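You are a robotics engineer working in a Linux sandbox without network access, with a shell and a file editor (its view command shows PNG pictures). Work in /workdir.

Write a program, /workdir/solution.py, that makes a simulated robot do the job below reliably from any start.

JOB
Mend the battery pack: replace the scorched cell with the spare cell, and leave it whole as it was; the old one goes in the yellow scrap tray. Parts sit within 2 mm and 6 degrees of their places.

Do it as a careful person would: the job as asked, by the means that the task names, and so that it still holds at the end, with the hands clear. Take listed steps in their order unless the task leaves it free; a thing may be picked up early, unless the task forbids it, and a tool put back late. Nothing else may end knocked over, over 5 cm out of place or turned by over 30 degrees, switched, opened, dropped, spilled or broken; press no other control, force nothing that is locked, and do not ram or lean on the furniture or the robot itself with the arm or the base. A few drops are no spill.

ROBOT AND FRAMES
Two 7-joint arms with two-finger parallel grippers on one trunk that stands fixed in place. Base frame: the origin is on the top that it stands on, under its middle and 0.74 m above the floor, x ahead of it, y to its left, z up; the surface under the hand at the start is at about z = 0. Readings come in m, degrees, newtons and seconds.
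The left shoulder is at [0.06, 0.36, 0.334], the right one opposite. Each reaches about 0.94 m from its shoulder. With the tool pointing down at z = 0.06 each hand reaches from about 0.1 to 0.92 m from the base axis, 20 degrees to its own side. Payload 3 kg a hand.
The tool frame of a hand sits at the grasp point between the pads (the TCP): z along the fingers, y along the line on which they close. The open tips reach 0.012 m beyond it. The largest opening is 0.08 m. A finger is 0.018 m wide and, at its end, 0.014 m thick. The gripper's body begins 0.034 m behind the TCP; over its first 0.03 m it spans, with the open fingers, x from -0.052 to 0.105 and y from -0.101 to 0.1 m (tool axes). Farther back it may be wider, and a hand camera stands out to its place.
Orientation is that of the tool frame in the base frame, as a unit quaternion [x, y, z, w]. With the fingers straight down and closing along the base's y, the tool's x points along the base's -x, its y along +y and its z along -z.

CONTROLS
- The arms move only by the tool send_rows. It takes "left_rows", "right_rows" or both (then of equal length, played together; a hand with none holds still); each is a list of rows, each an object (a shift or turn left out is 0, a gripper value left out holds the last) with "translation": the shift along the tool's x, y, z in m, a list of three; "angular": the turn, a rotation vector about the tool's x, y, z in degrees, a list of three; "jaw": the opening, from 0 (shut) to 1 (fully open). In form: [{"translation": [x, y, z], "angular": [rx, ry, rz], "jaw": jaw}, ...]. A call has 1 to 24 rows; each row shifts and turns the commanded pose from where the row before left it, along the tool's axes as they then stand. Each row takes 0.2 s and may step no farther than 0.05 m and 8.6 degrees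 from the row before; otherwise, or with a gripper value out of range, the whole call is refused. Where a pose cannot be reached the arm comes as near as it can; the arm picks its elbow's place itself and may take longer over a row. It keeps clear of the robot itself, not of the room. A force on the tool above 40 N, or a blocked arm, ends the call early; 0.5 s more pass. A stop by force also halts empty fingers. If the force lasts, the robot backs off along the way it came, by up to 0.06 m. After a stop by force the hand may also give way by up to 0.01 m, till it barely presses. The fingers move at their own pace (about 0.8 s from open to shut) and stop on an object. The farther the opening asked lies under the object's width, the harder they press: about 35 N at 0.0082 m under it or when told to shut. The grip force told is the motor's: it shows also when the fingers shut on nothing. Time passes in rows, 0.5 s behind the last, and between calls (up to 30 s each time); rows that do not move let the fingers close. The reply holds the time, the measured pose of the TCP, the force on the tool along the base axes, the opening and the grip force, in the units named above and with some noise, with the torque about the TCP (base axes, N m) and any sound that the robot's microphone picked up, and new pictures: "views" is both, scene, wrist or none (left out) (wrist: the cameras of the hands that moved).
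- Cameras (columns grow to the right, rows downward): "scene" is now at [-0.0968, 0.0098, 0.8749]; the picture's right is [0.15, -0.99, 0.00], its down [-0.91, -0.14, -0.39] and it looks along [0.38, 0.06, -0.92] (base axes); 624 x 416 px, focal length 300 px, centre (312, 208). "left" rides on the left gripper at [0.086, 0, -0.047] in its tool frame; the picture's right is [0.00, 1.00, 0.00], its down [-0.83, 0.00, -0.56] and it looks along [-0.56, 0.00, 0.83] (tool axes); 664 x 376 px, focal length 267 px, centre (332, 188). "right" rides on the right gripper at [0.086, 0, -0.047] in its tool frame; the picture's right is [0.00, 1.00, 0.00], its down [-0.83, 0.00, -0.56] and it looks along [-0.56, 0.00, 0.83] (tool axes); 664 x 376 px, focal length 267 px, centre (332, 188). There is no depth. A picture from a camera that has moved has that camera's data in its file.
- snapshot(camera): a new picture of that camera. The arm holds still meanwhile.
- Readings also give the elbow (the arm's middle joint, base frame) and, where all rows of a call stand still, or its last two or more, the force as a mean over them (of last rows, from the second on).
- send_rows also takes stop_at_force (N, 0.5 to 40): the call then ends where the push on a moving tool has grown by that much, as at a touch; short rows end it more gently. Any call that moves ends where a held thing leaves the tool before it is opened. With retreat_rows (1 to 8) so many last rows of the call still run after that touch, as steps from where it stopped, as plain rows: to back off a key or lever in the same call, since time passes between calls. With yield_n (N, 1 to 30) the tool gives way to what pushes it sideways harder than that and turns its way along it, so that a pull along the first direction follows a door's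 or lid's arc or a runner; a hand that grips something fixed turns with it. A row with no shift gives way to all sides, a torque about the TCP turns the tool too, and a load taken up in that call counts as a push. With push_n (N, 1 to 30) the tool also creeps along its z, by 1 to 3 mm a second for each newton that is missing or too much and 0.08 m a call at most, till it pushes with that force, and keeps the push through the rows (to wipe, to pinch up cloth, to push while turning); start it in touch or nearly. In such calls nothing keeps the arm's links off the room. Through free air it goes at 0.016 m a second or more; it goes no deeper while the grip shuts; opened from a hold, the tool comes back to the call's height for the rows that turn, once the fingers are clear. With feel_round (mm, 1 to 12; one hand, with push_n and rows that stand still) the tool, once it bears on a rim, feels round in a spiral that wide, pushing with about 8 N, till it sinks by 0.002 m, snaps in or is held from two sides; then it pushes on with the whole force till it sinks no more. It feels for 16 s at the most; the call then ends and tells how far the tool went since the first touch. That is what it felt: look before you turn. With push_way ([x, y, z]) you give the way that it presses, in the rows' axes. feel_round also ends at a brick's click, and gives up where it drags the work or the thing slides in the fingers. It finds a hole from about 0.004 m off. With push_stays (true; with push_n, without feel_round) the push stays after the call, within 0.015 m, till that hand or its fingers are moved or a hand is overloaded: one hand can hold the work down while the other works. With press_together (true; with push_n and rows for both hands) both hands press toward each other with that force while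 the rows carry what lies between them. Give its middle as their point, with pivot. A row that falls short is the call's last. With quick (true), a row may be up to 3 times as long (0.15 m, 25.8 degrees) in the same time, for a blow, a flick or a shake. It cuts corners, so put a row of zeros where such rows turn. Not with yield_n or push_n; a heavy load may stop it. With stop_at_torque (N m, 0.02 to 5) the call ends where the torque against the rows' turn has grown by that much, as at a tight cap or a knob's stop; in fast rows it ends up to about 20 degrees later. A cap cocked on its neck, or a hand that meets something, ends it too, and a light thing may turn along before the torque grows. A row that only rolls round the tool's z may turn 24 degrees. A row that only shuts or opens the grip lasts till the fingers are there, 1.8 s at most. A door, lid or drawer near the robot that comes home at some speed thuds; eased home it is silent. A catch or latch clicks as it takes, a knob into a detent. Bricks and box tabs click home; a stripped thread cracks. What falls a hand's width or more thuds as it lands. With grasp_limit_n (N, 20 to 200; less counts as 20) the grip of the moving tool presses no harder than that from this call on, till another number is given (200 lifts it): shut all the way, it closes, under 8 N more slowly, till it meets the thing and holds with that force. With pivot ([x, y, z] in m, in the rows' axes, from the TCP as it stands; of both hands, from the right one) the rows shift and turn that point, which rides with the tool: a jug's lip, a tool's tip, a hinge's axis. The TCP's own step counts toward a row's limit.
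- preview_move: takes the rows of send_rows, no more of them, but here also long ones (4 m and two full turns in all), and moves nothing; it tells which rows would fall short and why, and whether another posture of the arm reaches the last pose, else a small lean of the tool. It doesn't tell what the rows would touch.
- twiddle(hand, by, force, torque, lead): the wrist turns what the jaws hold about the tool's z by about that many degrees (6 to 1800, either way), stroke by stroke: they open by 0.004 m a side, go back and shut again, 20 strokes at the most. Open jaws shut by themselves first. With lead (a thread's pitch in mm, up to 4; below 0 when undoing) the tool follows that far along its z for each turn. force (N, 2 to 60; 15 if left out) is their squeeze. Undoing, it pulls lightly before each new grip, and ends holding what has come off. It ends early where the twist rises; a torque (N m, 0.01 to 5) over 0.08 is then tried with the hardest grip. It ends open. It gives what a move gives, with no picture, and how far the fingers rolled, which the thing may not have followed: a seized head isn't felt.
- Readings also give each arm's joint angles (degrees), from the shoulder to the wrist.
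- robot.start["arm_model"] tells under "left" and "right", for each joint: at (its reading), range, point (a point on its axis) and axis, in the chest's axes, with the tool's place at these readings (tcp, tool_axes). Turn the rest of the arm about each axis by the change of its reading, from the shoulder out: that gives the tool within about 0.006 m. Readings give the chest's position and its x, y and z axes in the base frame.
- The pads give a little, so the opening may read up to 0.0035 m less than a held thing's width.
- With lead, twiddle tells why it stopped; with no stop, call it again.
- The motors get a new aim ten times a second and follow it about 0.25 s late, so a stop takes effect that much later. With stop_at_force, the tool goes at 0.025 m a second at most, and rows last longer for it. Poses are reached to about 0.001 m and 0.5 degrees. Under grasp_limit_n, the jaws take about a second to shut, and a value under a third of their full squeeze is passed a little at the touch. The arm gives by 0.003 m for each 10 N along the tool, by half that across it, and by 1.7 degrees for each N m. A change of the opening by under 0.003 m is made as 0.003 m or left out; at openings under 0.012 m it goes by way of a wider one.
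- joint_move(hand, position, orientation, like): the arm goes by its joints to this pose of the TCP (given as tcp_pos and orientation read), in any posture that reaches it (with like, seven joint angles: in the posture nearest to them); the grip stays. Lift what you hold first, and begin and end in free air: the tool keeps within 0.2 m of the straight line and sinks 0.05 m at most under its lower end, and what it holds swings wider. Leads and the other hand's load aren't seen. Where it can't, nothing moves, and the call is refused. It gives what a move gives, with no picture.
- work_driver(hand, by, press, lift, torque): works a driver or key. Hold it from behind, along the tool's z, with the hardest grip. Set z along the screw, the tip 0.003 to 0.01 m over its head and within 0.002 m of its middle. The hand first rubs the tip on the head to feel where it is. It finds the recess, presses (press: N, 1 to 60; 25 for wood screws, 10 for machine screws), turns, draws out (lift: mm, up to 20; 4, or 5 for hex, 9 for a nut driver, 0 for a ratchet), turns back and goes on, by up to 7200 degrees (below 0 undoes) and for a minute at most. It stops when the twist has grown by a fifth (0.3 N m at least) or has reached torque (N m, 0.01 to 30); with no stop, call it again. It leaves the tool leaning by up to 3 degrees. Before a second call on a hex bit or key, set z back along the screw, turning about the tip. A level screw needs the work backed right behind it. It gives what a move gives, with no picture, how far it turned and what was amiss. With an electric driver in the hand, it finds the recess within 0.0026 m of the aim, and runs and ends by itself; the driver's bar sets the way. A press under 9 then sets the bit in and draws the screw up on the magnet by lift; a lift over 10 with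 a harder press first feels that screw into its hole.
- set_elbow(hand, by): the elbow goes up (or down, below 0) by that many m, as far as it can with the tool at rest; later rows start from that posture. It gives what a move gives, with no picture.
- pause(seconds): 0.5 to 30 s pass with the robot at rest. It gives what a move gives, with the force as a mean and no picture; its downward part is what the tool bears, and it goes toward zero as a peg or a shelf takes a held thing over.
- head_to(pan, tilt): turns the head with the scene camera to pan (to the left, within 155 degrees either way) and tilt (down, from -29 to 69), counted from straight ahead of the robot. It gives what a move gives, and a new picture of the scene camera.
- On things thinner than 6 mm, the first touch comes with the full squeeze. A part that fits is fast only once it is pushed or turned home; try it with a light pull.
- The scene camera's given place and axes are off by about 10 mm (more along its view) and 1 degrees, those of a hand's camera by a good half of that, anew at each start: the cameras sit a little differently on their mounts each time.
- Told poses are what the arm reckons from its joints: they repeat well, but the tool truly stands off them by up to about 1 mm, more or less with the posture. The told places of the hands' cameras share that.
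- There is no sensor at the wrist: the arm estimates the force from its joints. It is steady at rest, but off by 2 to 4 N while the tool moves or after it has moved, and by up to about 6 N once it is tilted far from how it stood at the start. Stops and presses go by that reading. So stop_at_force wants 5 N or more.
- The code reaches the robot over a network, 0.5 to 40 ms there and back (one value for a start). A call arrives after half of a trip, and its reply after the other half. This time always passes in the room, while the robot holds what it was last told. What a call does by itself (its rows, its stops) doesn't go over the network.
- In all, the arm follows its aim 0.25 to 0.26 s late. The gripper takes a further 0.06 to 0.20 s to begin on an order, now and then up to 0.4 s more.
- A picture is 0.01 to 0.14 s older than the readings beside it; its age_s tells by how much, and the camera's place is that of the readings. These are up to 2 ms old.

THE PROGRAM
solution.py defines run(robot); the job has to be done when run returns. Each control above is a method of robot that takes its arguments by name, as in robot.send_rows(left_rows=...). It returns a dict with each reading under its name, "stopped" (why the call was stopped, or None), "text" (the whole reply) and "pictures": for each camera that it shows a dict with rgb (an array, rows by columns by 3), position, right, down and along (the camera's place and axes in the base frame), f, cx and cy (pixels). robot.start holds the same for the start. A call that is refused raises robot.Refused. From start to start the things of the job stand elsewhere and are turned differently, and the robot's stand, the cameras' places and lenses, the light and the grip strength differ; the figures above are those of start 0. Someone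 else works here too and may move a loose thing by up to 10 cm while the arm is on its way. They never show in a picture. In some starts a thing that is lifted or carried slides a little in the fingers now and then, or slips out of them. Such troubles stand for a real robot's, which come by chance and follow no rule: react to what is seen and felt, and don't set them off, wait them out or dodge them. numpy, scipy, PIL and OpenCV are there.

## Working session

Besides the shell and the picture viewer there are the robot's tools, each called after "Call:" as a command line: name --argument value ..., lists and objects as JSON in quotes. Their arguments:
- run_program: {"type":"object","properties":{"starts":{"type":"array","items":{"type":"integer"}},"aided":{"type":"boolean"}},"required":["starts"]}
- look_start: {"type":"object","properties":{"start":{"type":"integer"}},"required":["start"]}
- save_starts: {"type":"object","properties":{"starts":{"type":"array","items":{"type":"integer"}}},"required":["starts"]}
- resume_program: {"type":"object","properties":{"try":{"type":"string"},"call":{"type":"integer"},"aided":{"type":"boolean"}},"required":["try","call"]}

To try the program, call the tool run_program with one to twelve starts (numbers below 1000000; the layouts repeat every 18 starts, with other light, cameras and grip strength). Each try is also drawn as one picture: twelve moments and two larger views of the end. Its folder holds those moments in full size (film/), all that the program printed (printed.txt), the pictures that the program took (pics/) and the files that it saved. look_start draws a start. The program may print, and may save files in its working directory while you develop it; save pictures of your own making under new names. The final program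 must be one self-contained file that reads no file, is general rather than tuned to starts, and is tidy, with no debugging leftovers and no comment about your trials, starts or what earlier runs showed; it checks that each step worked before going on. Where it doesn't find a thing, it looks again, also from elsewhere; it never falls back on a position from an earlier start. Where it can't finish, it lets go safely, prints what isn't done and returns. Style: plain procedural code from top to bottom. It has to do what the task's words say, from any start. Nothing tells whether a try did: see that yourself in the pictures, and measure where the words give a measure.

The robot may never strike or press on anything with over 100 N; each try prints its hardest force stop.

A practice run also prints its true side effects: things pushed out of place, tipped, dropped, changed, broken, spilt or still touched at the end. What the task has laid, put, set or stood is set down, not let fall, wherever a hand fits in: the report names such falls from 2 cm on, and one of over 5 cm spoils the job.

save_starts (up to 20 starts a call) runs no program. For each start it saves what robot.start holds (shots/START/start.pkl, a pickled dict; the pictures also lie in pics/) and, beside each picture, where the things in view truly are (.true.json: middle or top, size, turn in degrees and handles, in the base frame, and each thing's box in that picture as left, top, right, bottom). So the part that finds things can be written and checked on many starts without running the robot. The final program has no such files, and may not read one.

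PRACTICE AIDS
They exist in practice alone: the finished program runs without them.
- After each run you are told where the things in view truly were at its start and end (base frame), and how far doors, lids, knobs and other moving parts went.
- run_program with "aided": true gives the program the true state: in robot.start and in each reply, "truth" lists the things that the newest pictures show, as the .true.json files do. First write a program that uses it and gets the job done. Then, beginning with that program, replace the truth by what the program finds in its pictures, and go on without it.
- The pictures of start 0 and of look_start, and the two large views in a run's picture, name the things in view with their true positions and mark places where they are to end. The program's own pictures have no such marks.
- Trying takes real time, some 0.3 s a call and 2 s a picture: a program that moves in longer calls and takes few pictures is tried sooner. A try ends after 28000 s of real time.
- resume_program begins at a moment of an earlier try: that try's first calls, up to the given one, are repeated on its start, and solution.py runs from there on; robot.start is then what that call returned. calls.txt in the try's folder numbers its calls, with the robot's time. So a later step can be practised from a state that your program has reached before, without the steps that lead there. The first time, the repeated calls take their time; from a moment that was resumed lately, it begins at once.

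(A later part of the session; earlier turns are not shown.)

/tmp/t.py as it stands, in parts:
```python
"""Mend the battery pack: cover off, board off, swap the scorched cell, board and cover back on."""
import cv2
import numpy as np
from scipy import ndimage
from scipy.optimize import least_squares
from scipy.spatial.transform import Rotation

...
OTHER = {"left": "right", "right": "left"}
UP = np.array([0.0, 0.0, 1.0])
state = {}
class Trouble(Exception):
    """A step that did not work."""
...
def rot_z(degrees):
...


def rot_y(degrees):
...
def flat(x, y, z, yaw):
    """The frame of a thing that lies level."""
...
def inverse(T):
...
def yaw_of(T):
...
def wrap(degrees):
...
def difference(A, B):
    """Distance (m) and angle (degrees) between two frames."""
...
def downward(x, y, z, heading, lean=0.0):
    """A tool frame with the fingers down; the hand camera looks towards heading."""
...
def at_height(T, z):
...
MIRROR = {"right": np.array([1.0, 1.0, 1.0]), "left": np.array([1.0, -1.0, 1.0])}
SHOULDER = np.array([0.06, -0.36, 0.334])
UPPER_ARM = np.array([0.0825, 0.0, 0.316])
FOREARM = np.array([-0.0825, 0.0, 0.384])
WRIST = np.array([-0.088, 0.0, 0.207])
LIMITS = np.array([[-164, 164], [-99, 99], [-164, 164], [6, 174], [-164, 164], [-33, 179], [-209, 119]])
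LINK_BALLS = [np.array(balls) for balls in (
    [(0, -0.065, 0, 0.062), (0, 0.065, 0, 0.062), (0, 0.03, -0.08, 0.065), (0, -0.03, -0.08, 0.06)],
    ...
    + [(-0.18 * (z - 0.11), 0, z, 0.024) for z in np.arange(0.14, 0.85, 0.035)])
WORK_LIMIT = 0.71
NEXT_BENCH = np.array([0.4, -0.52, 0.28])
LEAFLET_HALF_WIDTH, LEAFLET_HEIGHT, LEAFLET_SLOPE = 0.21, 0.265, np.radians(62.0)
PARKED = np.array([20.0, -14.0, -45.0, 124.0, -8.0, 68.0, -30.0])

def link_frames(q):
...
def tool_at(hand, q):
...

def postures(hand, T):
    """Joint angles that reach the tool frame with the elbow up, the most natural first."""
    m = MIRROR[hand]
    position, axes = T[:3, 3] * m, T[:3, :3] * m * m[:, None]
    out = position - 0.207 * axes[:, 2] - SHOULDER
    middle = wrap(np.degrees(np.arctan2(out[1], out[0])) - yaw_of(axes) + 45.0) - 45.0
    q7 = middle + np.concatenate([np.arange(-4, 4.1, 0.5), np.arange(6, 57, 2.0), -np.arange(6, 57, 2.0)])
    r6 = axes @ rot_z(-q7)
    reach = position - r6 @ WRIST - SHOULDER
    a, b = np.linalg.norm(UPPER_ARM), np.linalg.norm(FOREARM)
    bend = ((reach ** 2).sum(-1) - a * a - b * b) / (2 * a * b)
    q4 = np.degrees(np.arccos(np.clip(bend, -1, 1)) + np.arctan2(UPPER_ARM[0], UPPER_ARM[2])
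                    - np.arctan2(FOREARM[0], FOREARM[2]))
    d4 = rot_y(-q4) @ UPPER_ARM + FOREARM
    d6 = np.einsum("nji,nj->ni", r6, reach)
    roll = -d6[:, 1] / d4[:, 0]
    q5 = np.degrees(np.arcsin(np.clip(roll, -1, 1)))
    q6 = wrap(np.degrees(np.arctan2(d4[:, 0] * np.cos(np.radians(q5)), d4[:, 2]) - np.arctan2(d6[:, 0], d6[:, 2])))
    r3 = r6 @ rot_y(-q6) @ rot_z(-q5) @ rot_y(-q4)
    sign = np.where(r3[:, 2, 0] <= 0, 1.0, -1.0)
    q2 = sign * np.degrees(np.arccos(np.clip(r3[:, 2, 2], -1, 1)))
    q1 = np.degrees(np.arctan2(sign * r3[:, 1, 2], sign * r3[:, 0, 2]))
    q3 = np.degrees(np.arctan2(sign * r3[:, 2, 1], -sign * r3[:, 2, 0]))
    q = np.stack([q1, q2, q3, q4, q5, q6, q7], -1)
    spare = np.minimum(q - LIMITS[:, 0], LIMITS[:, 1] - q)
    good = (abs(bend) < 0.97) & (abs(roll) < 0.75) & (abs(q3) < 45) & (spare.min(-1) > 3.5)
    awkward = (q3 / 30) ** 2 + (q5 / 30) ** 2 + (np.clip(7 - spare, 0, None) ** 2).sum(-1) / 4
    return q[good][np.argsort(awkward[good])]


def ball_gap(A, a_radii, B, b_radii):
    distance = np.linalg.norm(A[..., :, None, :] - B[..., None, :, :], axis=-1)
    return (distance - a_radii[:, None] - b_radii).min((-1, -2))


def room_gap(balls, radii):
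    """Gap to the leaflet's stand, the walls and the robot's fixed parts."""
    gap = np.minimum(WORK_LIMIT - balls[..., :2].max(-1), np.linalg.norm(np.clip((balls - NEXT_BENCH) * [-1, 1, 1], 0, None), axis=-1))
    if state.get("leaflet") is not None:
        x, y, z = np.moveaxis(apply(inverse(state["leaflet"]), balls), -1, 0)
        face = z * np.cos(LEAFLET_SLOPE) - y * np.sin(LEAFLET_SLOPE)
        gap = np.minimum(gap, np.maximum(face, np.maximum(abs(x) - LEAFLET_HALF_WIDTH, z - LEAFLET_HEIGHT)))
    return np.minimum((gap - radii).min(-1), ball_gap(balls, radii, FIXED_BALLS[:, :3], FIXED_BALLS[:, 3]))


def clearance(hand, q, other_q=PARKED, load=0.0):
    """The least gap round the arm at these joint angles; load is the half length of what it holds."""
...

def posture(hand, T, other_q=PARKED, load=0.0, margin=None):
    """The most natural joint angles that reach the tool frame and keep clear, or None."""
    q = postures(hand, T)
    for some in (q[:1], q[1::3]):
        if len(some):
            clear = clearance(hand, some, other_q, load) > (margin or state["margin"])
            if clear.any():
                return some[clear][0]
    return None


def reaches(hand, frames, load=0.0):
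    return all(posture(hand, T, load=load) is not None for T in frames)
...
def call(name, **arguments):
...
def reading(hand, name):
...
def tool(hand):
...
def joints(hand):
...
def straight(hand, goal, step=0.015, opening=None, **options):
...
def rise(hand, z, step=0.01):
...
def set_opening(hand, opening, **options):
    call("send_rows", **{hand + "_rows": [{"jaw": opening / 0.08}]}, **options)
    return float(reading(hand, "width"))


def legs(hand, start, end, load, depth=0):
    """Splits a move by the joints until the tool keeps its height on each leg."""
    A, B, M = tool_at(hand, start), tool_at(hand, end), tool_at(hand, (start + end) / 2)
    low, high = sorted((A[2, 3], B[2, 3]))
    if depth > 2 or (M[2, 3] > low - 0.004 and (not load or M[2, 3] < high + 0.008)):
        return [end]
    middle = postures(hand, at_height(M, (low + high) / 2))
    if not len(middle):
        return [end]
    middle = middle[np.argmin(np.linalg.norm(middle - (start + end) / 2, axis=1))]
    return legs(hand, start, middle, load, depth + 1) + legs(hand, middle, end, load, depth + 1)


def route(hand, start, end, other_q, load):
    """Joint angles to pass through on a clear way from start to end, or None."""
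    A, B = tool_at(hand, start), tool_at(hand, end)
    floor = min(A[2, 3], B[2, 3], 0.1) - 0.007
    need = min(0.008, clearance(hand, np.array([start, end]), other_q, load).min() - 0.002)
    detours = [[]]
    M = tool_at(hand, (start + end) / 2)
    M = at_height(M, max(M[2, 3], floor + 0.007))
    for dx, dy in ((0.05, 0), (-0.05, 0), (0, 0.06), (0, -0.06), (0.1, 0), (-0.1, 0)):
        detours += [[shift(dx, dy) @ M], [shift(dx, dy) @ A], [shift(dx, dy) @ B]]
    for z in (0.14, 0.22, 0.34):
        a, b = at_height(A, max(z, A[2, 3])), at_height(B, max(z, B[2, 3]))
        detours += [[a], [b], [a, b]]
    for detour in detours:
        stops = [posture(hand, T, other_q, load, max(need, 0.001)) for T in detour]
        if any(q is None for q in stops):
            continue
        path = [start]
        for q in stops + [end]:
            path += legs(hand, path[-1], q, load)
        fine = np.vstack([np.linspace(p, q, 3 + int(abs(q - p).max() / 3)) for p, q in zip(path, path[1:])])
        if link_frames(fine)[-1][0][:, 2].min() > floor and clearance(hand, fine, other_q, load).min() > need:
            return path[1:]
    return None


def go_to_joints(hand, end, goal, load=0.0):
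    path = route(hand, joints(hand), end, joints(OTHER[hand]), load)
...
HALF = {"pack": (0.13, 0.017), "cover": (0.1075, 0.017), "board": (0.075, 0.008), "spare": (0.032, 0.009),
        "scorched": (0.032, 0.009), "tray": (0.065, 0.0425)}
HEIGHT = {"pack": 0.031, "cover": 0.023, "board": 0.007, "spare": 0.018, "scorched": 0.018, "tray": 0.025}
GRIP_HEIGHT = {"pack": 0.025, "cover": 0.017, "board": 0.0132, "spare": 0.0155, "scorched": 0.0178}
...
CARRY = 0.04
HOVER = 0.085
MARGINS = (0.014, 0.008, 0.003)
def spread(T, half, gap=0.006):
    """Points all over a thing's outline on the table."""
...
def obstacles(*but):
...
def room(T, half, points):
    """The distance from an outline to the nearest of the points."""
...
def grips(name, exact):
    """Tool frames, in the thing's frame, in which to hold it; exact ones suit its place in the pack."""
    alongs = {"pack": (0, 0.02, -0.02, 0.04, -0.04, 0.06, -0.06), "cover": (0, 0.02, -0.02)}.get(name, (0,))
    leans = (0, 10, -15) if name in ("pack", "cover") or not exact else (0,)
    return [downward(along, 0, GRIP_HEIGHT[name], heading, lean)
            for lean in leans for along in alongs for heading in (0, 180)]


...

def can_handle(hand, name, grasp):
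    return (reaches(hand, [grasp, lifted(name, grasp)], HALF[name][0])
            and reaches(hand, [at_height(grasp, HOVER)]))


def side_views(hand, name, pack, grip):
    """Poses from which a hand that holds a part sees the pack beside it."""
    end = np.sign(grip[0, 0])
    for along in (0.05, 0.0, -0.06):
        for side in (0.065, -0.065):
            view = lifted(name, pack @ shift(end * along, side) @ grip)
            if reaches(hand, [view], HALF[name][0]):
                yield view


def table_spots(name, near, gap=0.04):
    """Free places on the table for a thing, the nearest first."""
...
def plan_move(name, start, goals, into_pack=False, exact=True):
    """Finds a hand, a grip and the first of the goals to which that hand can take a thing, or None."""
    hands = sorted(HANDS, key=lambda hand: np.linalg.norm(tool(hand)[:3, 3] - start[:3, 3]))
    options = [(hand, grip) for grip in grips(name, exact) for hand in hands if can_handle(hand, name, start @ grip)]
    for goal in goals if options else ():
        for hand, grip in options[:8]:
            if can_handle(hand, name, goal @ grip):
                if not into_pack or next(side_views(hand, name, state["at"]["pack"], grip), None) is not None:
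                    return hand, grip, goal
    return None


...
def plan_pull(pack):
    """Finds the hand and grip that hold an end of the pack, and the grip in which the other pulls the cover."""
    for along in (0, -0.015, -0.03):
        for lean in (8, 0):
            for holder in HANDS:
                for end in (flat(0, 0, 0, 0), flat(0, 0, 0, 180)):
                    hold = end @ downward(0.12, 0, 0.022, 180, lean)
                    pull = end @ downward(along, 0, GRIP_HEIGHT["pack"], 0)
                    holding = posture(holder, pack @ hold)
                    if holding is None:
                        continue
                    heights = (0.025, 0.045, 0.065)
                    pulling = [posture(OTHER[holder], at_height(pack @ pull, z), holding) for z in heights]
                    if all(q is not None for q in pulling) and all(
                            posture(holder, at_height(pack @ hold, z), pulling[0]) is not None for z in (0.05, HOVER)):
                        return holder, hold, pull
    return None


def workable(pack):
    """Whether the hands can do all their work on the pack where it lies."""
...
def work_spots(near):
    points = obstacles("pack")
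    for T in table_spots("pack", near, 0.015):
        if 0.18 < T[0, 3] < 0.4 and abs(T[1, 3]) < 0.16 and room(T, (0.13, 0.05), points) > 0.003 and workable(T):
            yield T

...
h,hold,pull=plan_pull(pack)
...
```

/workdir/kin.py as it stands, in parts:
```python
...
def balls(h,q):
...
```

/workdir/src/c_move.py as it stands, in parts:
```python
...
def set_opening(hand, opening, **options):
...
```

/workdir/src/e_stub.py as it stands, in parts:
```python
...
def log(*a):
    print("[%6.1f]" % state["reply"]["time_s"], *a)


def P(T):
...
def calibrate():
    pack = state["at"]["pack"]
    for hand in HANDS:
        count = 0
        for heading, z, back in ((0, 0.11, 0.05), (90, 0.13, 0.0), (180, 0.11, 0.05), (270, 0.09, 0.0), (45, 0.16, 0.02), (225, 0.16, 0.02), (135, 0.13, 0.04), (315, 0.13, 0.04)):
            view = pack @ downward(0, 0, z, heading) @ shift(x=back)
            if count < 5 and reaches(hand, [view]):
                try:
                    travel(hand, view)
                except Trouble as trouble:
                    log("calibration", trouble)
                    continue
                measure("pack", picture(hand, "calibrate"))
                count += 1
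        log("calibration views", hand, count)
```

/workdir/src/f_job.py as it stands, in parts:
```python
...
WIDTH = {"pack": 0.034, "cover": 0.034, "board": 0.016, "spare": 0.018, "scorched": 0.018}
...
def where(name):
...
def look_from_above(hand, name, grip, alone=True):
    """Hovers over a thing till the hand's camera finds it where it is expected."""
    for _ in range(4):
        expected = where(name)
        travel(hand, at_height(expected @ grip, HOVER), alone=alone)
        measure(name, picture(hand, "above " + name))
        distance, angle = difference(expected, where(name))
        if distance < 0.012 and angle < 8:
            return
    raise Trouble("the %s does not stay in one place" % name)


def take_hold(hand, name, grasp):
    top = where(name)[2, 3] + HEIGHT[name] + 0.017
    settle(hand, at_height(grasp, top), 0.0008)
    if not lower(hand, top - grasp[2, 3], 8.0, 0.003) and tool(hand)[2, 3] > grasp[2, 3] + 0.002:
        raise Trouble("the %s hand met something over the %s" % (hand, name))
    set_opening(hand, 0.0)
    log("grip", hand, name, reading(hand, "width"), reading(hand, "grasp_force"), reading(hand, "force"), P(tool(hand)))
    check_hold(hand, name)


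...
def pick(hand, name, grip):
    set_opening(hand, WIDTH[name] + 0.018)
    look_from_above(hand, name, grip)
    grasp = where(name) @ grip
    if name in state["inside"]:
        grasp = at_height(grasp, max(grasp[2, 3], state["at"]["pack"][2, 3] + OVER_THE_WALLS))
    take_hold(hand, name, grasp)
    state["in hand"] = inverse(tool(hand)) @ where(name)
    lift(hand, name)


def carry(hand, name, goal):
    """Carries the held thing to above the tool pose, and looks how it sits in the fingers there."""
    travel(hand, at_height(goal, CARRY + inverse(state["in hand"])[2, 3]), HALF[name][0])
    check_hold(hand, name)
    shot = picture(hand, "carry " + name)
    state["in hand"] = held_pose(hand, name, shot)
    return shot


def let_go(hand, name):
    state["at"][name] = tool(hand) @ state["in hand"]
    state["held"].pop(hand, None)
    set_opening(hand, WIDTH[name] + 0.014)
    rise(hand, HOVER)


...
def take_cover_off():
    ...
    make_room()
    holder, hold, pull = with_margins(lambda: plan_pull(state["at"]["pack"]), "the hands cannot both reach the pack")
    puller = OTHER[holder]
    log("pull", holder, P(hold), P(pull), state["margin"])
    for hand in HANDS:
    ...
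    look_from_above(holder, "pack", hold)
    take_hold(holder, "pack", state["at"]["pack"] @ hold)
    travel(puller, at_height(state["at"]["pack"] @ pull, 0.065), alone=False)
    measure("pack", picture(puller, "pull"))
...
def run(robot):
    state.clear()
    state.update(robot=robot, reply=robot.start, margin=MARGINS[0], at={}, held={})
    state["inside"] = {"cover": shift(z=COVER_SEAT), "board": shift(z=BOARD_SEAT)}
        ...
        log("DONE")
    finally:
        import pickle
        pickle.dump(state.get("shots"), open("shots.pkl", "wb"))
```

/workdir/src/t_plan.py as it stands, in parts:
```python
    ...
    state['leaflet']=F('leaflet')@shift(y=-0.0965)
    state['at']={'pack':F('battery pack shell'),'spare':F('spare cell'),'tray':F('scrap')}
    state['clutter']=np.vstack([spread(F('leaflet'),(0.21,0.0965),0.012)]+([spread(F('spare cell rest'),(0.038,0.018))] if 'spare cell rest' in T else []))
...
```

```bash
cd /workdir/src; python3 - <<'EOF'
s=open('b_arm.py').read()
s=s.replace("WORK_LIMIT = 0.71\nNEXT_BENCH = np.array([0.4, -0.52, 0.28])\n","WALLS = np.array([0.72, 0.61])\nNEIGHBOUR = np.array([0.4, -0.47, 0.28])\n")
s=s.replace("PARKED = np.array([20.0, -14.0, -45.0, 124.0, -8.0, 68.0, -30.0])","PARKED = np.array([20.0, -25.0, -24.0, 124.0, -10.0, 79.0, -2.0])")
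a=s.index("def postures"); b=s.index("def ball_gap")
s=s[:a]+'''def postures(hand, T, rises=(0.0,)):
    """Sets of joint angles, the most natural first, that reach the tool frame raised by each of the rises."""
    m = MIRROR[hand]
    position, axes = T[:3, 3] * m, T[:3, :3] * m * m[:, None]
    out = position - WRIST[2] * axes[:, 2] - SHOULDER
    middle = wrap(np.degrees(np.arctan2(out[1], out[0])) - yaw_of(axes) + 45.0) - 45.0
    q7 = middle + SWIVELS[:, None] + np.zeros(len(rises))
    r6 = axes @ rot_z(-q7)
    reach = position + np.outer(rises, UP) - r6 @ WRIST - SHOULDER
    a, b = np.linalg.norm(UPPER_ARM), np.linalg.norm(FOREARM)
    bend = ((reach ** 2).sum(-1) - a * a - b * b) / (2 * a * b)
    q4 = np.degrees(np.arccos(np.clip(bend, -1, 1)) + np.arctan2(UPPER_ARM[0], UPPER_ARM[2])
                    - np.arctan2(FOREARM[0], FOREARM[2]))
    x4, _, z4 = np.moveaxis(rot_y(-q4) @ UPPER_ARM + FOREARM, -1, 0)
    x6, y6, z6 = np.einsum("nkji,nkj->ink", r6, reach)
    q5 = np.degrees(np.arcsin(np.clip(-y6 / x4, -1, 1)))
    q6 = wrap(np.degrees(np.arctan2(x4 * np.cos(np.radians(q5)), z4) - np.arctan2(x6, z6)))
    r3 = r6 @ rot_y(-q6) @ rot_z(-q5) @ rot_y(-q4)
    sign = np.where(r3[..., 2, 0] <= 0, 1.0, -1.0)
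    q2 = sign * np.degrees(np.arccos(np.clip(r3[..., 2, 2], -1, 1)))
    q1 = np.degrees(np.arctan2(sign * r3[..., 1, 2], sign * r3[..., 0, 2]))
    q3 = np.degrees(np.arctan2(sign * r3[..., 2, 1], -sign * r3[..., 2, 0]))
    q = np.stack([q1, q2, q3, q4, q5, q6, q7], -1)
    spare = np.minimum(q - LIMITS[:, 0], LIMITS[:, 1] - q)
    good = ((abs(bend) < 0.97) & (abs(q5) < 45) & (abs(q3) < np.maximum(45, 70 - 2 * abs(q2)))
            & (spare.min(-1) > 4) & (q4 + 0.15 * abs(q5) < 170)).all(-1)
    awkward = ((q3 / 30) ** 2 + (q5 / 30) ** 2 + (np.clip(7 - spare, 0, None) ** 2).sum(-1) / 4).sum(-1)
    return q[good][np.argsort(awkward[good])]


'''+s[b:]
s=s.replace("LINK_BALLS = [","SWIVELS = np.concatenate([np.arange(-4, 4.1, 0.5), np.arange(6, 51, 2.0), -np.arange(6, 51, 2.0)])\nLINK_BALLS = [",1)
a=s.index("    gap = np.minimum(WORK_LIMIT"); b=s.index('    if state.get("leaflet")')
s=s[:a]+'''    beside = np.linalg.norm(np.clip((balls - NEIGHBOUR) * [-1, 1, 1], 0, None), axis=-1)
    gap = np.minimum((WALLS - balls[..., :2]).min(-1), beside)
'''+s[b:]
s=s[:s.index("def posture(hand, T")]
s+='''def posture(hand, T, rises=(0.0,), other_q=PARKED, load=0.0, margin=None):
    """The most natural of the postures that keep clear of everything, or None."""
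    q = postures(hand, T, rises)
    for some in (q[:1], q[1::3]):
        if len(some):
            clear = clearance(hand, some, other_q, load).min(-1) > (margin or state["margin"])
            if clear.any():
                return some[clear][0]
    return None

'''
open('b_arm.py','w').write(s)

s=open('c_move.py').read()
s=s[:s.index("def legs")]
s=s.replace('[{"jaw": opening / 0.08}]','[{"jaw": min(opening / 0.08, 1.0)}]')
s+='''def legs(hand, start, end, load, depth=0):
    """Splits a move by the joints until the tool keeps its height on each leg."""
    A, B, M = tool_at(hand, start), tool_at(hand, end), tool_at(hand, (start + end) / 2)
    low, high = sorted((A[2, 3], B[2, 3]))
    if depth > 2 or (M[2, 3] > min(low, 0.1) - 0.004 and (not load or M[2, 3] < high + 0.008)):
        return [end]
    middle = postures(hand, at_height(M, (low + high) / 2))[:, 0]
    if not len(middle):
        return [end]
    middle = middle[np.argmin(np.linalg.norm(middle - (start + end) / 2, axis=1))]
    return legs(hand, start, middle, load, depth + 1) + legs(hand, middle, end, load, depth + 1)


def clear_legs(hand, start, end, other_q, load, wish):
    """The legs of a direct move, or None where it comes too near something or sags."""
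    path = [start] + legs(hand, start, end, load)
    fine = np.vstack([np.linspace(p, q, 4 + int(abs(q - p).max() / 3)) for p, q in zip(path, path[1:])])
    z = link_frames(fine)[-1][0][:, 2]
    gap = clearance(hand, fine, other_q, load)
    gone = np.cumsum(np.append(0, abs(np.diff(fine, axis=0)).max(1)))
    need = np.minimum(wish, np.minimum(gap[0] + wish * gone / 60, gap[-1] + wish * (gone[-1] - gone) / 60) - 0.003)
    return path[1:] if z.min() > min(z[0], z[-1], 0.1) - 0.007 and (gap > need).all() else None


def waypoints(hand, start, end, other_q, load):
    """Postures in open space round the way from start to end."""
    chance, found = state["chance"], []
    A, B = tool_at(hand, start), tool_at(hand, end)
    for _ in range(300):
        place, turn = np.clip(chance.uniform(-0.5, 1.5, 2), 0, 1)
        x, y = A[:2, 3] + place * (B[:2, 3] - A[:2, 3]) + chance.normal(0, 0.08, 2)
        low = max(min(A[2, 3], B[2, 3]), 0.055)
        z = max(low, chance.choice([low, low, low, 0.15, 0.25, 0.36]))
        heading = yaw_of(tool_at(hand, start + turn * (end - start)))
        q = posture(hand, downward(x, y, z, heading), other_q=other_q, load=load, margin=0.03)
        if q is not None:
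            found.append(q[0])
    return found


def route(hand, start, end, other_q, load, direct):
    """Joint angles to pass through on a clear way from start to end, or None."""
    path = clear_legs(hand, start, end, other_q, load, 0.02) if direct else None
    if path is not None:
        return path
    nodes = np.array([start, end] + waypoints(hand, start, end, other_q, load))
    places = link_frames(nodes)[-1][0]
    for wish in (0.02, 0.006):
        cost = 0.1 + np.linalg.norm(places[:, None] - places, axis=-1) + abs(nodes[:, None] - nodes).max(-1) / 400
        cost += 5 * bool(load) * (places[:, 2] - places[:, 2].min())
        cost[0, 1] = cost[0, 1] if direct else np.inf
        checked = {}
        while len(checked) < 400:
            length, before = dijkstra(cost, indices=0, return_predecessors=True)
            if np.isinf(length[1]):
                break
            chain = [1]
            while chain[0]:
                chain.insert(0, before[chain[0]])
            for edge in zip(chain, chain[1:]):
                if edge not in checked:
                    checked[edge] = clear_legs(hand, nodes[edge[0]], nodes[edge[1]], other_q, load, wish)
                if checked[edge] is None:
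                    cost[edge] = np.inf
                    break
            else:
                return [q for edge in zip(chain, chain[1:]) for q in checked[edge]]
    return None


def go_to_joints(hand, end, goal, load=0.0):
    for attempt in range(4):
        t0 = time.process_time()  # DEBUG
        path = route(hand, joints(hand), end, joints(OTHER[hand]), load, attempt % 3 == 0)
        if path is None or len(path) > 3 or time.process_time() - t0 > 1:  # DEBUG
            log("route", hand, P(tool(hand)), P(goal), path and len(path), "%.1f cpu" % (time.process_time() - t0))  # DEBUG
        for q in path or ():
            T = goal if q is path[-1] else tool_at(hand, q)
            before, t0 = joints(hand), state["reply"]["time_s"]  # DEBUG
            try:
                reply = call("joint_move", hand=hand, position=T[:3, 3].tolist(),
                             orientation=Rotation.from_matrix(T[:3, :3]).as_quat().tolist(), like=q.tolist())
            except state["robot"].Refused:
                log("REFUSED", hand, P(tool(hand)), P(T), before.round(), q.round(), "gaps", clearance(hand, np.linspace(before, q, 6), joints(OTHER[hand])).round(3))  # DEBUG
                break
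            if reply["stopped"] or abs(joints(hand) - q).max() > 15 or state.get("verbose"):  # DEBUG
                log("jm", hand, "from", before.round(), "like", q.round(), "got", joints(hand).round(), P(tool(hand)), "other", joints(OTHER[hand]).round(), reading(hand, "force"), "gap %.3f" % clearance(hand, joints(hand), joints(OTHER[hand])), "%.1f s" % (reply["time_s"] - t0))  # DEBUG
            state["aim"][hand] = tool(hand) if reply["stopped"] else T
            if reply["stopped"]:
                raise Trouble("the %s arm was stopped: %s" % (hand, reply["stopped"]))
            if q is path[-1]:
                return
    raise Trouble("there is no clear way for the %s hand" % hand)


def park(hand):
    if abs(joints(hand) - PARKED).max() > 15:
        rise(hand, 0.07)
        go_to_joints(hand, PARKED, tool_at(hand, PARKED))


def travel(hand, goal, drop=0.0, load=0.0, alone=True):
    """Takes the tool through free air to the goal, in a posture that can then go down by drop."""
    if alone:
        park(OTHER[hand])
    for margin in MARGINS + (0.001,):
        end = posture(hand, goal, (0.0, -drop), joints(OTHER[hand]), load, margin)
        if end is not None:
            break
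    else:
        raise Trouble("the %s hand cannot reach its next place" % hand)
    distance, angle = difference(tool(hand), goal)
    if distance > 0.1 or angle > 5 or abs(joints(hand) - end[0]).max() > 25 or not straight(hand, goal):
        go_to_joints(hand, end[0], goal, load)

'''
open('c_move.py','w').write(s)

s=open('a_head.py').read()
s=s.replace("from scipy.spatial.transform","from scipy.sparse.csgraph import dijkstra\nfrom scipy.spatial.transform")
s=s.replace("import cv2\n","import time  # DEBUG\nimport cv2\n")
open('a_head.py','w').write(s)

s=open('d_plan.py').read()
a=s.index("def can_handle"); b=s.index("def side_views")
s=s[:a]+'''def can_handle(hand, name, grasp):
    rises = (0.0, CARRY + GRIP_HEIGHT[name] - grasp[2, 3], HOVER - grasp[2, 3])
    return posture(hand, grasp, rises, load=HALF[name][0]) is not None


def fingers_fit(name, grasp):
    """Whether the open fingers find room on both sides of a thing."""
    points = obstacles(name, "pack" if name in state["inside"] else name)
    return room(flat(*grasp[:3, 3], yaw_of(grasp)), (0.011, HALF[name][1] + 0.024), points) > 0


'''+s[b:]
s=s.replace("if reaches(hand, [view], HALF[name][0]):","if posture(hand, view, load=HALF[name][0]) is not None:")
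s=s.replace('''"cover": (0, 0.02, -0.02)}.get(name, (0,))''','''"cover": (0, 0.02, -0.02)}.get(name, (0,) if exact else (0, 0.015, -0.015))''')
s=s.replace('''    options = [(hand, grip) for grip in grips(name, exact) for hand in hands if can_handle(hand, name, start @ grip)]
''','''    options = [(hand, grip) for grip in grips(name, exact) for hand in hands if can_handle(hand, name, start @ grip)
               and (state["margin"] == MARGINS[-1] or fingers_fit(name, start @ grip))]
''')
a=s.index("                    holding = posture"); b=s.index("    return None\n\n\ndef workable")
s=s[:a]+'''                    holding = posture(holder, pack @ hold, (0.0, 0.03, HOVER - hold[2, 3]))
                    if holding is None:
                        continue
                    pulling = posture(OTHER[holder], pack @ pull, (0.0, 0.015, 0.04), holding[0])
                    if pulling is not None and clearance(holder, holding, pulling[1]).min() > state["margin"]:
                        return holder, hold, pull
'''+s[b:]
s=s.replace('''    points = obstacles("pack")
    for T in table_spots("pack", near, 0.015):
        if 0.18 < T[0, 3] < 0.4 and abs(T[1, 3]) < 0.16 and room(T, (0.13, 0.05), points) > 0.003 and workable(T):
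''','''    points, spare = obstacles("pack"), spread(state["at"]["spare"], HALF["spare"])
    for T in table_spots("pack", near, 0.015):
        if (0.18 < T[0, 3] < 0.4 and abs(T[1, 3]) < 0.2 and room(T, (0.13, 0.05), points) > 0.003
                and room(T, HALF["pack"], spare) > 0.035 and workable(T)):
''')
open('d_plan.py','w').write(s)

s=open('f_job.py').read()
s=s.replace("travel(hand, at_height(expected @ grip, HOVER), alone=alone)","travel(hand, at_height(expected @ grip, HOVER), HOVER - (expected @ grip)[2, 3], alone=alone)")
s=s.replace("top = where(name)[2, 3] + HEIGHT[name] + 0.017","top = HEIGHT[\"pack\"] + 0.017")
s=s.replace('''def carry(hand, name, goal):''','''def carry(hand, name, goal):''')
s=s.replace('''    travel(hand, at_height(goal, CARRY + inverse(state["in hand"])[2, 3]), HALF[name][0])
''','''    z = CARRY + inverse(state["in hand"])[2, 3]
    travel(hand, at_height(goal, z), z - goal[2, 3], HALF[name][0])
''')
s=s.replace('travel(puller, at_height(state["at"]["pack"] @ pull, 0.065), alone=False)','travel(puller, at_height(state["at"]["pack"] @ pull, 0.065), 0.04, alone=False)')
s=s.replace("at={}, held={})","at={}, held={}, chance=np.random.default_rng(0))")
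s=s.replace('''    finally:
''','''    except Exception:
        import traceback
        log("CRASH", traceback.format_exc())
    finally:
        print(" | ".join(state.get("summary", []))[-700:])
''')
open('f_job.py','w').write(s)
s=open('e_stub.py').read()
s=s.replace('''    print("[%6.1f]" % state["reply"]["time_s"], *a)
''','''    line = " ".join(map(str, ("[%6.1f]" % state["reply"]["time_s"],) + a))
    open("log.txt", "a").write(line + "\\n")
    if any(w in line for w in ("TROUBLE", "CRASH", "DONE", "FAILED", "MOVED", "SLID", "REFUSED", "scorched at")):
        state.setdefault("summary", []).append(line[:110] if "CRASH" not in line else line[-300:])
''')
s=s.replace("reaches(hand, [view])","posture(hand, view) is not None")
open('e_stub.py','w').write(s)
s=open('t_plan.py').read()
s=s.replace("state['at']={","state['inside']={'scorched':0}; state['at']={")
open('t_plan.py','w').write(s)
EOF
cat a_head.py b_arm.py c_move.py d_plan.py t_plan.py > /tmp/t.py; time python3 /tmp/t.py
```

```text
[[-0.999  0.033  0.004  0.491]
 [ 0.033  0.999 -0.001  0.429]
 [-0.004 -0.001 -1.     0.454]
 [ 0.     0.     0.     1.   ]]
0 (0.283 0.005 -53) holder right (0.120 0.000 -180) (-0.015 0.000 0) m=0.014 r0l0 r0l0 r0l0 0.2
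1 (0.266 -0.022 -131) holder left (-0.120 0.000 0) (0.015 -0.000 -180) m=0.014 r0l0 r0l0 r0l0 0.2
2 (0.246 0.094 -128) holder right (0.120 0.000 -180) (0.000 0.000 0) m=0.008 r0r2 r0l2 r0l2 0.2
3 (0.180 0.144 -82) -> (0.210 0.080 -62) by right (0.000 0.000 0) m=0.014 holder right (0.120 0.000 -180) (0.000 0.000 0) m=0.014 r0-- r0-- r0l0 1.8
4 (0.278 0.081 -96) holder right (0.120 0.000 -180) (0.000 0.000 0) m=0.014 r0-- r0l0 r0l0 0.2
5 (0.197 0.001 -111) -> (0.230 0.000 -111) by left (0.000 0.000 0) m=0.014 holder left (-0.120 0.000 0) (0.015 -0.000 -180) m=0.014 r0l0 r0l0 r0l0 0.4
6 (0.284 -0.033 -123) holder left (-0.120 0.000 0) (0.015 -0.000 -180) m=0.014 l0l0 r0l0 r0l0 0.1
7 (0.356 0.074 -100) holder right (0.120 0.000 -180) (0.000 0.000 0) m=0.014 r0r0 r0r0 r0r0 0.1
8 (0.292 0.027 -93) holder left (-0.120 0.000 0) (0.015 -0.000 -180) m=0.014 l0l0 r0l0 r0l0 0.1
9 (0.343 0.071 -102) -> (0.330 0.100 -102) by right (0.020 0.000 0) m=0.014 holder right (0.120 0.000 -180) (0.000 0.000 0) m=0.014 r0l0 r0l0 r0l0 0.5
10 (0.144 0.029 -108) -> (0.190 0.060 -88) by right (-0.040 0.000 0) m=0.008 holder right (0.120 0.000 -180) (0.000 0.000 0) m=0.008 r0r0 r0r0 r1r1 5.4
11 (0.171 0.087 -115) -> (0.210 -0.040 -95) by right (0.000 0.000 0) m=0.014 holder left (-0.120 0.000 0) (0.015 -0.000 -180) m=0.014 r0r0 r0r0 --l0 2.0
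12 (0.277 0.078 -113) holder right (0.120 0.000 -180) (0.000 0.000 0) m=0.014 r0l0 r0l0 r0l0 0.1
13 (0.201 0.100 -102) -> (0.230 0.080 -102) by right (0.000 0.000 0) m=0.014 holder right (0.120 0.000 -180) (0.000 0.000 0) m=0.014 r0-- r0l0 r0l0 0.8
14 (0.177 0.094 -94) -> (0.210 0.080 -94) by right (0.000 0.000 0) m=0.014 holder right (0.120 0.000 -180) (0.000 0.000 0) m=0.014 r0r0 r0r0 r0r0 0.7
15 (0.339 -0.033 -101) -> (0.310 -0.040 -81) by right (0.020 0.000 0) m=0.014 holder left (-0.120 0.000 0) (0.000 0.000 -180) m=0.014 r0r0 r0l0 r0r0 0.5
16 (0.295 -0.022 -109) holder left (-0.120 0.000 0) (0.000 0.000 -180) m=0.014 r0l0 r0l0 r0l0 0.1
17 (0.308 0.037 -155) holder right (0.120 0.000 -180) (0.000 0.000 0) m=0.014 r0l0 r0l0 r0l0 0.1
real	0m14.211s
user	0m13.973s
sys	0m0.173s
```

```bash
cd /workdir/src; python3 - <<'EOF'
s=open('d_plan.py').read()
s=s.replace('''if can_handle(hand, name, start @ grip)
               and (state["margin"] == MARGINS[-1] or fingers_fit(name, start @ grip))]
''','''if can_handle(hand, name, start @ grip)]
    options = [(hand, grip) for hand, grip in options if fingers_fit(name, start @ grip)] or options
''')
s=s.replace("HALF[name][1] + 0.024)","HALF[name][1] + 0.023)")
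open('d_plan.py','w').write(s)
s=open('f_job.py').read()
s=s.replace("set_opening(hand, WIDTH[name] + 0.018)","set_opening(hand, WIDTH[name] + 0.014)")
open('f_job.py','w').write(s)
EOF
cat a_head.py b_arm.py c_move.py d_plan.py e_stub.py f_job.py > ../solution.py; cd ..
```

```text
(no output)
```

Call:
run_program --starts '[1,2,3,4,5,6,7,8,9]' --aided true

```text
start 1: the program ran to its end; ended at 240 s after 168 calls; force stops 0; side effects: none; picture: runs/015_start1/film.png
truly, at the start (base frame, m): battery pack shell middle [0.266, -0.022, 0.016], turned -131.0 degrees; spare cell middle [0.227, -0.298, 0.009], turned -157.0 degrees; pack cover middle [0.266, -0.022, 0.02], turned -131.0 degrees; scrap top [0.223, 0.217, 0.004], turned -106.0 degrees; leaflet middle [0.51, -0.051, 0.133], turned -95.0 degrees; spare cell rest middle [0.278, -0.215, 0.003], turned -90.0 degrees
truly, at the end (base frame, m): battery pack shell middle [0.266, -0.021, 0.016], turned -131.0 degrees; lithium cell middle [0.314, 0.033, 0.012], turned -131.0 degrees; spare cell middle [0.267, -0.021, 0.012], turned -131.0 degrees; lithium cell middle [0.219, -0.075, 0.012], turned -131.0 degrees; protection board middle [0.266, -0.021, 0.025], turned -131.0 degrees; pack cover middle [0.266, -0.021, 0.02], turned -131.0 degrees; scorched cell middle [0.219, 0.218, 0.013], turned -106.0 degrees; scrap top [0.223, 0.217, 0.004], turned -106.0 degrees
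[ 117.5] scorched at 0.0 | [ 239.6] DONE

start 2: the program ran to its end; ended at 166 s after 114 calls; force stops 0; side effects: pk dead is still touched; picture: runs/015_start2/film.png
truly, at the start (base frame, m): battery pack shell middle [0.246, 0.094, 0.016], turned -128.0 degrees; spare cell middle [0.228, -0.081, 0.009], turned -92.0 degrees; pack cover middle [0.246, 0.094, 0.02], turned -128.0 degrees; scrap top [0.238, 0.299, 0.004], turned -78.0 degrees; leaflet middle [0.516, 0.156, 0.133], turned -80.0 degrees; spare cell rest middle [0.278, -0.115, 0.003], turned -90.0 degrees; yellow scrap tray middle [0.238, 0.299, 0.013], turned -78.0 degrees
truly, at the end (base frame, m): battery pack shell middle [0.246, 0.094, 0.016], turned -128.0 degrees; lithium cell middle [0.291, 0.151, 0.012], turned -128.0 degrees; spare cell middle [0.228, -0.081, 0.009], turned -92.0 degrees; lithium cell middle [0.202, 0.037, 0.012], turned -128.0 degrees; protection board middle [0.17, 0.121, 0.004], turned -128.0 degrees; pack cover middle [0.35, -0.019, 0.012], turned -83.0 degrees; scorched cell middle [0.151, 0.185, 0.05], turned -100.0 degrees; yellow scrap tray middle [0.238, 0.299, 0.013], turned -78.0 degrees; spare cell rest middle [0.278, -0.115, 0.003], turned -90.0 degrees; leaflet middle [0.516, 0.156, 0.133], turned -80.0 degrees
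(0.1298 0.1999 0.0576 -100.0) [  79.   30.    2.  121.   - | [ 164.8] REFUSED right (0.1469 0.1889 0.0574 -100.0) (0.1298 0.1999 0.0576 -100.0) [  79.   29.    2.  125.    | [ 166.1] REFUSED right (0.1514 0.1845 0.0582 -100.0) (0.1298 0.1999 0.0576 -100.0) [  78.   28.    2.  126.    | [ 166.1] REFUSED right (0.1514 0.1845 0.0582 -100.0) (0.1298 0.1999 0.0576 -100.0) [  78.   28.    2.  126.    | ile "solution.py", line 412, in travel
    go_to_joints(hand, end[0], goal, load)
    ~~~~~~~~~~~~^^^^^^^^^^^^^^^^^^^^^^^^^^
  File "solution.py", line 391, in go_to_joints
    raise Trouble("there is no clear way for the %s hand" % hand)
<run_path>.Trouble: there is no clear way for the right hand

start 3: the program ran to its end; ended at 138 s after 86 calls; force stops 0; side effects: pk board is still touched; picture: runs/015_start3/film.png
truly, at the start (base frame, m): battery pack shell middle [0.18, 0.144, 0.016], turned -82.0 degrees; spare cell middle [0.197, -0.076, 0.009], turned 177.0 degrees; pack cover middle [0.18, 0.144, 0.02], turned -82.0 degrees; scrap top [0.346, 0.118, 0.004], turned -163.0 degrees; leaflet middle [0.586, 0.096, 0.133], turned -104.0 degrees; yellow scrap tray middle [0.346, 0.118, 0.013], turned -163.0 degrees; spare cell rest middle [0.278, -0.115, 0.003], turned -90.0 degrees
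truly, at the end (base frame, m): battery pack shell middle [0.21, 0.081, 0.016], turned -62.0 degrees; lithium cell middle [0.176, 0.145, 0.012], turned -62.0 degrees; spare cell middle [0.197, -0.076, 0.009], turned 177.0 degrees; lithium cell middle [0.244, 0.017, 0.012], turned -62.0 degrees; protection board middle [0.22, 0.226, 0.046], turned -62.0 degrees; pack cover middle [0.131, -0.161, 0.012], turned -62.0 degrees; scorched cell middle [0.209, 0.081, 0.012], turned -62.0 degrees; scrap top [0.346, 0.118, 0.004], turned -163.0 degrees; yellow scrap tray middle [0.346, 0.118, 0.013], turned -163.0 degrees; spare cell rest middle [0.278, -0.115, 0.003], turned -90.0 degrees; leaflet middle [0.586, 0.096, 0.133], turned -104.0 degrees
(0.2094 0.2398 0.0526 -62.3) [  43.   43.   33.  109.  -37 | [ 136.9] REFUSED right (0.2205 0.2370 0.0533 -62.3) (0.2100 0.2270 0.0550 -62.3) [  43.   43.   33.  109.  -37 | [ 138.2] REFUSED right (0.2202 0.2265 0.0550 -62.3) (0.2094 0.2398 0.0526 -62.3) [  45.   40.   30.  112.  -33 | [ 138.2] REFUSED right (0.2202 0.2265 0.0550 -62.3) (0.2094 0.2398 0.0526 -62.3) [  45.   40.   30.  112.  -33 | ile "solution.py", line 412, in travel
    go_to_joints(hand, end[0], goal, load)
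    ~~~~~~~~~~~~^^^^^^^^^^^^^^^^^^^^^^^^^^
  File "solution.py", line 391, in go_to_joints
    raise Trouble("there is no clear way for the %s hand" % hand)
<run_path>.Trouble: there is no clear way for the right hand

start 4: the program ran to its end; ended at 257 s after 158 calls; force stops 0; side effects: none; picture: runs/015_start4/film.png
truly, at the start (base frame, m): battery pack shell middle [0.278, 0.081, 0.016], turned -96.0 degrees; spare cell middle [0.165, -0.091, 0.009], turned 15.0 degrees; pack cover middle [0.278, 0.081, 0.02], turned -96.0 degrees; scrap top [0.209, 0.307, 0.004], turned -97.0 degrees; leaflet middle [0.514, 0.077, 0.133], turned -93.0 degrees; yellow scrap tray middle [0.209, 0.307, 0.013], turned -97.0 degrees; spare cell rest middle [0.278, -0.115, 0.003], turned -90.0 degrees
truly, at the end (base frame, m): battery pack shell middle [0.277, 0.082, 0.016], turned -96.0 degrees; pack cover middle [0.277, 0.082, 0.02], turned -96.0 degrees; scorched cell middle [0.21, 0.31, 0.013], turned -7.0 degrees; scrap top [0.209, 0.307, 0.004], turned -97.0 degrees
[ 131.8] scorched at 0.0 | [ 256.6] DONE

start 5: the program ran to its end; ended at 189 s after 121 calls; force stops 0; side effects: none; picture: runs/015_start5/film.png
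truly, at the start (base frame, m): battery pack shell middle [0.197, 0.001, 0.016], turned -111.0 degrees; spare cell middle [0.162, -0.201, 0.009], turned -158.0 degrees; pack cover middle [0.197, 0.001, 0.02], turned -111.0 degrees; scrap top [0.314, 0.262, 0.004], turned -92.0 degrees; leaflet middle [0.587, -0.042, 0.133], turned -78.0 degrees; yellow scrap tray middle [0.314, 0.262, 0.013], turned -92.0 degrees
truly, at the end (base frame, m): battery pack shell middle [0.23, 0.0, 0.016], turned -111.0 degrees; lithium cell middle [0.256, 0.067, 0.012], turned -111.0 degrees; spare cell middle [0.128, -0.267, 0.009], turned 126.0 degrees; lithium cell middle [0.204, -0.067, 0.012], turned -111.0 degrees; protection board middle [0.33, 0.04, 0.004], turned -111.0 degrees; pack cover middle [0.17, 0.061, 0.012], turned -111.0 degrees; scorched cell middle [0.314, 0.262, 0.013], turned -92.0 degrees; scrap top [0.314, 0.262, 0.004], turned -92.0 degrees
[ 137.4] scorched at 0.0 | [ 174.1] TROUBLE the spare is not in the left hand | [ 181.3] TROUBLE no hand can take the spare to a free place | [ 184.4] TROUBLE no hand can take the spare to a free place | [ 186.6] TROUBLE no hand can take the spare to a free place | [ 188.8] FAILED

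start 6: the program ran to its end; ended at 216 s after 158 calls; force stops 0; side effects: none; picture: runs/015_start6/film.png
truly, at the start (base frame, m): battery pack shell middle [0.284, -0.033, 0.016], turned -123.0 degrees; spare cell middle [0.218, -0.346, 0.009], turned -172.0 degrees; pack cover middle [0.284, -0.033, 0.02], turned -123.0 degrees; scrap top [0.349, 0.178, 0.004], turned -90.0 degrees; leaflet middle [0.583, -0.075, 0.133], turned -87.0 degrees; yellow scrap tray middle [0.349, 0.178, 0.013], turned -90.0 degrees; spare cell rest middle [0.191, -0.236, 0.003], turned -72.0 degrees
truly, at the end (base frame, m): battery pack shell middle [0.284, -0.033, 0.016], turned -123.0 degrees; pack cover middle [0.285, -0.033, 0.021], turned -123.0 degrees; scorched cell middle [0.348, 0.178, 0.013], turned -90.0 degrees; scrap top [0.349, 0.178, 0.004], turned -90.0 degrees
[ 107.4] scorched at 0.0 | [ 184.1] MOVED cover (0.3507 -0.0803 0.0011 -123.0) -> (0.4020 -0.0990 0.0005 -125.0) | [ 216.2] DONE

start 7: the program ran to its end; ended at 242 s after 164 calls; force stops 0; side effects: none; picture: runs/015_start7/film.png
truly, at the start (base frame, m): battery pack shell middle [0.356, 0.074, 0.016], turned -100.0 degrees; spare cell middle [0.358, -0.133, 0.009], turned -23.0 degrees; pack cover middle [0.356, 0.074, 0.02], turned -100.0 degrees; scrap top [0.234, 0.138, 0.004], turned -119.0 degrees; leaflet middle [0.573, -0.062, 0.133], turned -100.0 degrees; spare cell rest middle [0.278, -0.215, 0.003], turned -90.0 degrees
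truly, at the end (base frame, m): battery pack shell middle [0.355, 0.074, 0.016], turned -100.0 degrees; lithium cell middle [0.368, 0.146, 0.012], turned -100.0 degrees; spare cell middle [0.355, 0.075, 0.012], turned -100.0 degrees; lithium cell middle [0.343, 0.004, 0.012], turned -100.0 degrees; protection board middle [0.355, 0.075, 0.025], turned -100.0 degrees; pack cover middle [0.355, 0.074, 0.021], turned -100.0 degrees; scorched cell middle [0.239, 0.135, 0.013], turned -119.0 degrees; scrap top [0.234, 0.138, 0.004], turned -119.0 degrees
[ 105.0] in hand board (0.0003 0.0001 0.0151 0.1) was (0.0001 0.0001 0.0130 0.1) tilt 0 [0.037, 0.045] SLID | [ 106.6] TROUBLE the board is not in the left hand | [ 115.2] scorched at -0.0 | [ 192.0] in hand board (0.0001 -0.0001 0.0160 0.2) was (0.0002 0.0001 0.0136 0.0) tilt 0 [0.037, 0.044] SLID | [ 242.2] DONE

start 8: the program ran to its end; ended at 225 s after 150 calls; force stops 0; side effects: none; picture: runs/015_start8/film.png
truly, at the start (base frame, m): battery pack shell middle [0.292, 0.027, 0.016], turned -93.0 degrees; spare cell middle [0.142, 0.034, 0.009], turned 176.0 degrees; pack cover middle [0.292, 0.027, 0.02], turned -93.0 degrees; scrap top [0.386, 0.305, 0.004], turned -52.0 degrees; leaflet middle [0.582, -0.013, 0.133], turned -92.0 degrees; yellow scrap tray middle [0.386, 0.305, 0.013], turned -52.0 degrees
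truly, at the end (base frame, m): battery pack shell middle [0.292, 0.027, 0.016], turned -93.0 degrees; spare cell middle [0.292, 0.027, 0.012], turned -93.0 degrees; pack cover middle [0.292, 0.027, 0.02], turned -93.0 degrees; scorched cell middle [0.389, 0.307, 0.013], turned -52.0 degrees; scrap top [0.386, 0.305, 0.004], turned -52.0 degrees
[ 113.8] scorched at -0.0 | [ 225.2] DONE

start 9: the program ran to its end; ended at 326 s after 219 calls; force stops 0; side effects: none; picture: runs/015_start9/film.png
truly, at the start (base frame, m): battery pack shell middle [0.343, 0.071, 0.016], turned -102.0 degrees; spare cell middle [0.195, -0.075, 0.009], turned 122.0 degrees; pack cover middle [0.343, 0.071, 0.02], turned -102.0 degrees; scrap top [0.287, 0.31, 0.004], turned -87.0 degrees; leaflet middle [0.522, 0.1, 0.133], turned -94.0 degrees; spare cell rest middle [0.278, -0.165, 0.003], turned -90.0 degrees; yellow scrap tray middle [0.287, 0.31, 0.013], turned -87.0 degrees
truly, at the end (base frame, m): battery pack shell middle [0.329, 0.099, 0.016], turned -102.0 degrees; lithium cell middle [0.345, 0.17, 0.012], turned -102.0 degrees; spare cell middle [0.329, 0.1, 0.012], turned -102.0 degrees; lithium cell middle [0.314, 0.029, 0.012], turned -102.0 degrees; protection board middle [0.33, 0.099, 0.025], turned -102.0 degrees; pack cover middle [0.377, 0.039, 0.012], turned -103.0 degrees; scorched cell middle [0.283, 0.31, 0.013], turned -87.0 degrees; scrap top [0.287, 0.31, 0.004], turned -87.0 degrees
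[ 151.7] scorched at -0.0 | [ 189.2] TROUBLE the spare is not in the left hand | [ 312.4] in hand pack (0.0444 0.0190 0.0654 0.2) was (0.0197 0.0003 0.0249 0.3) tilt 0 [0.0, 0.031] SLID | [ 325.9] DONE
```

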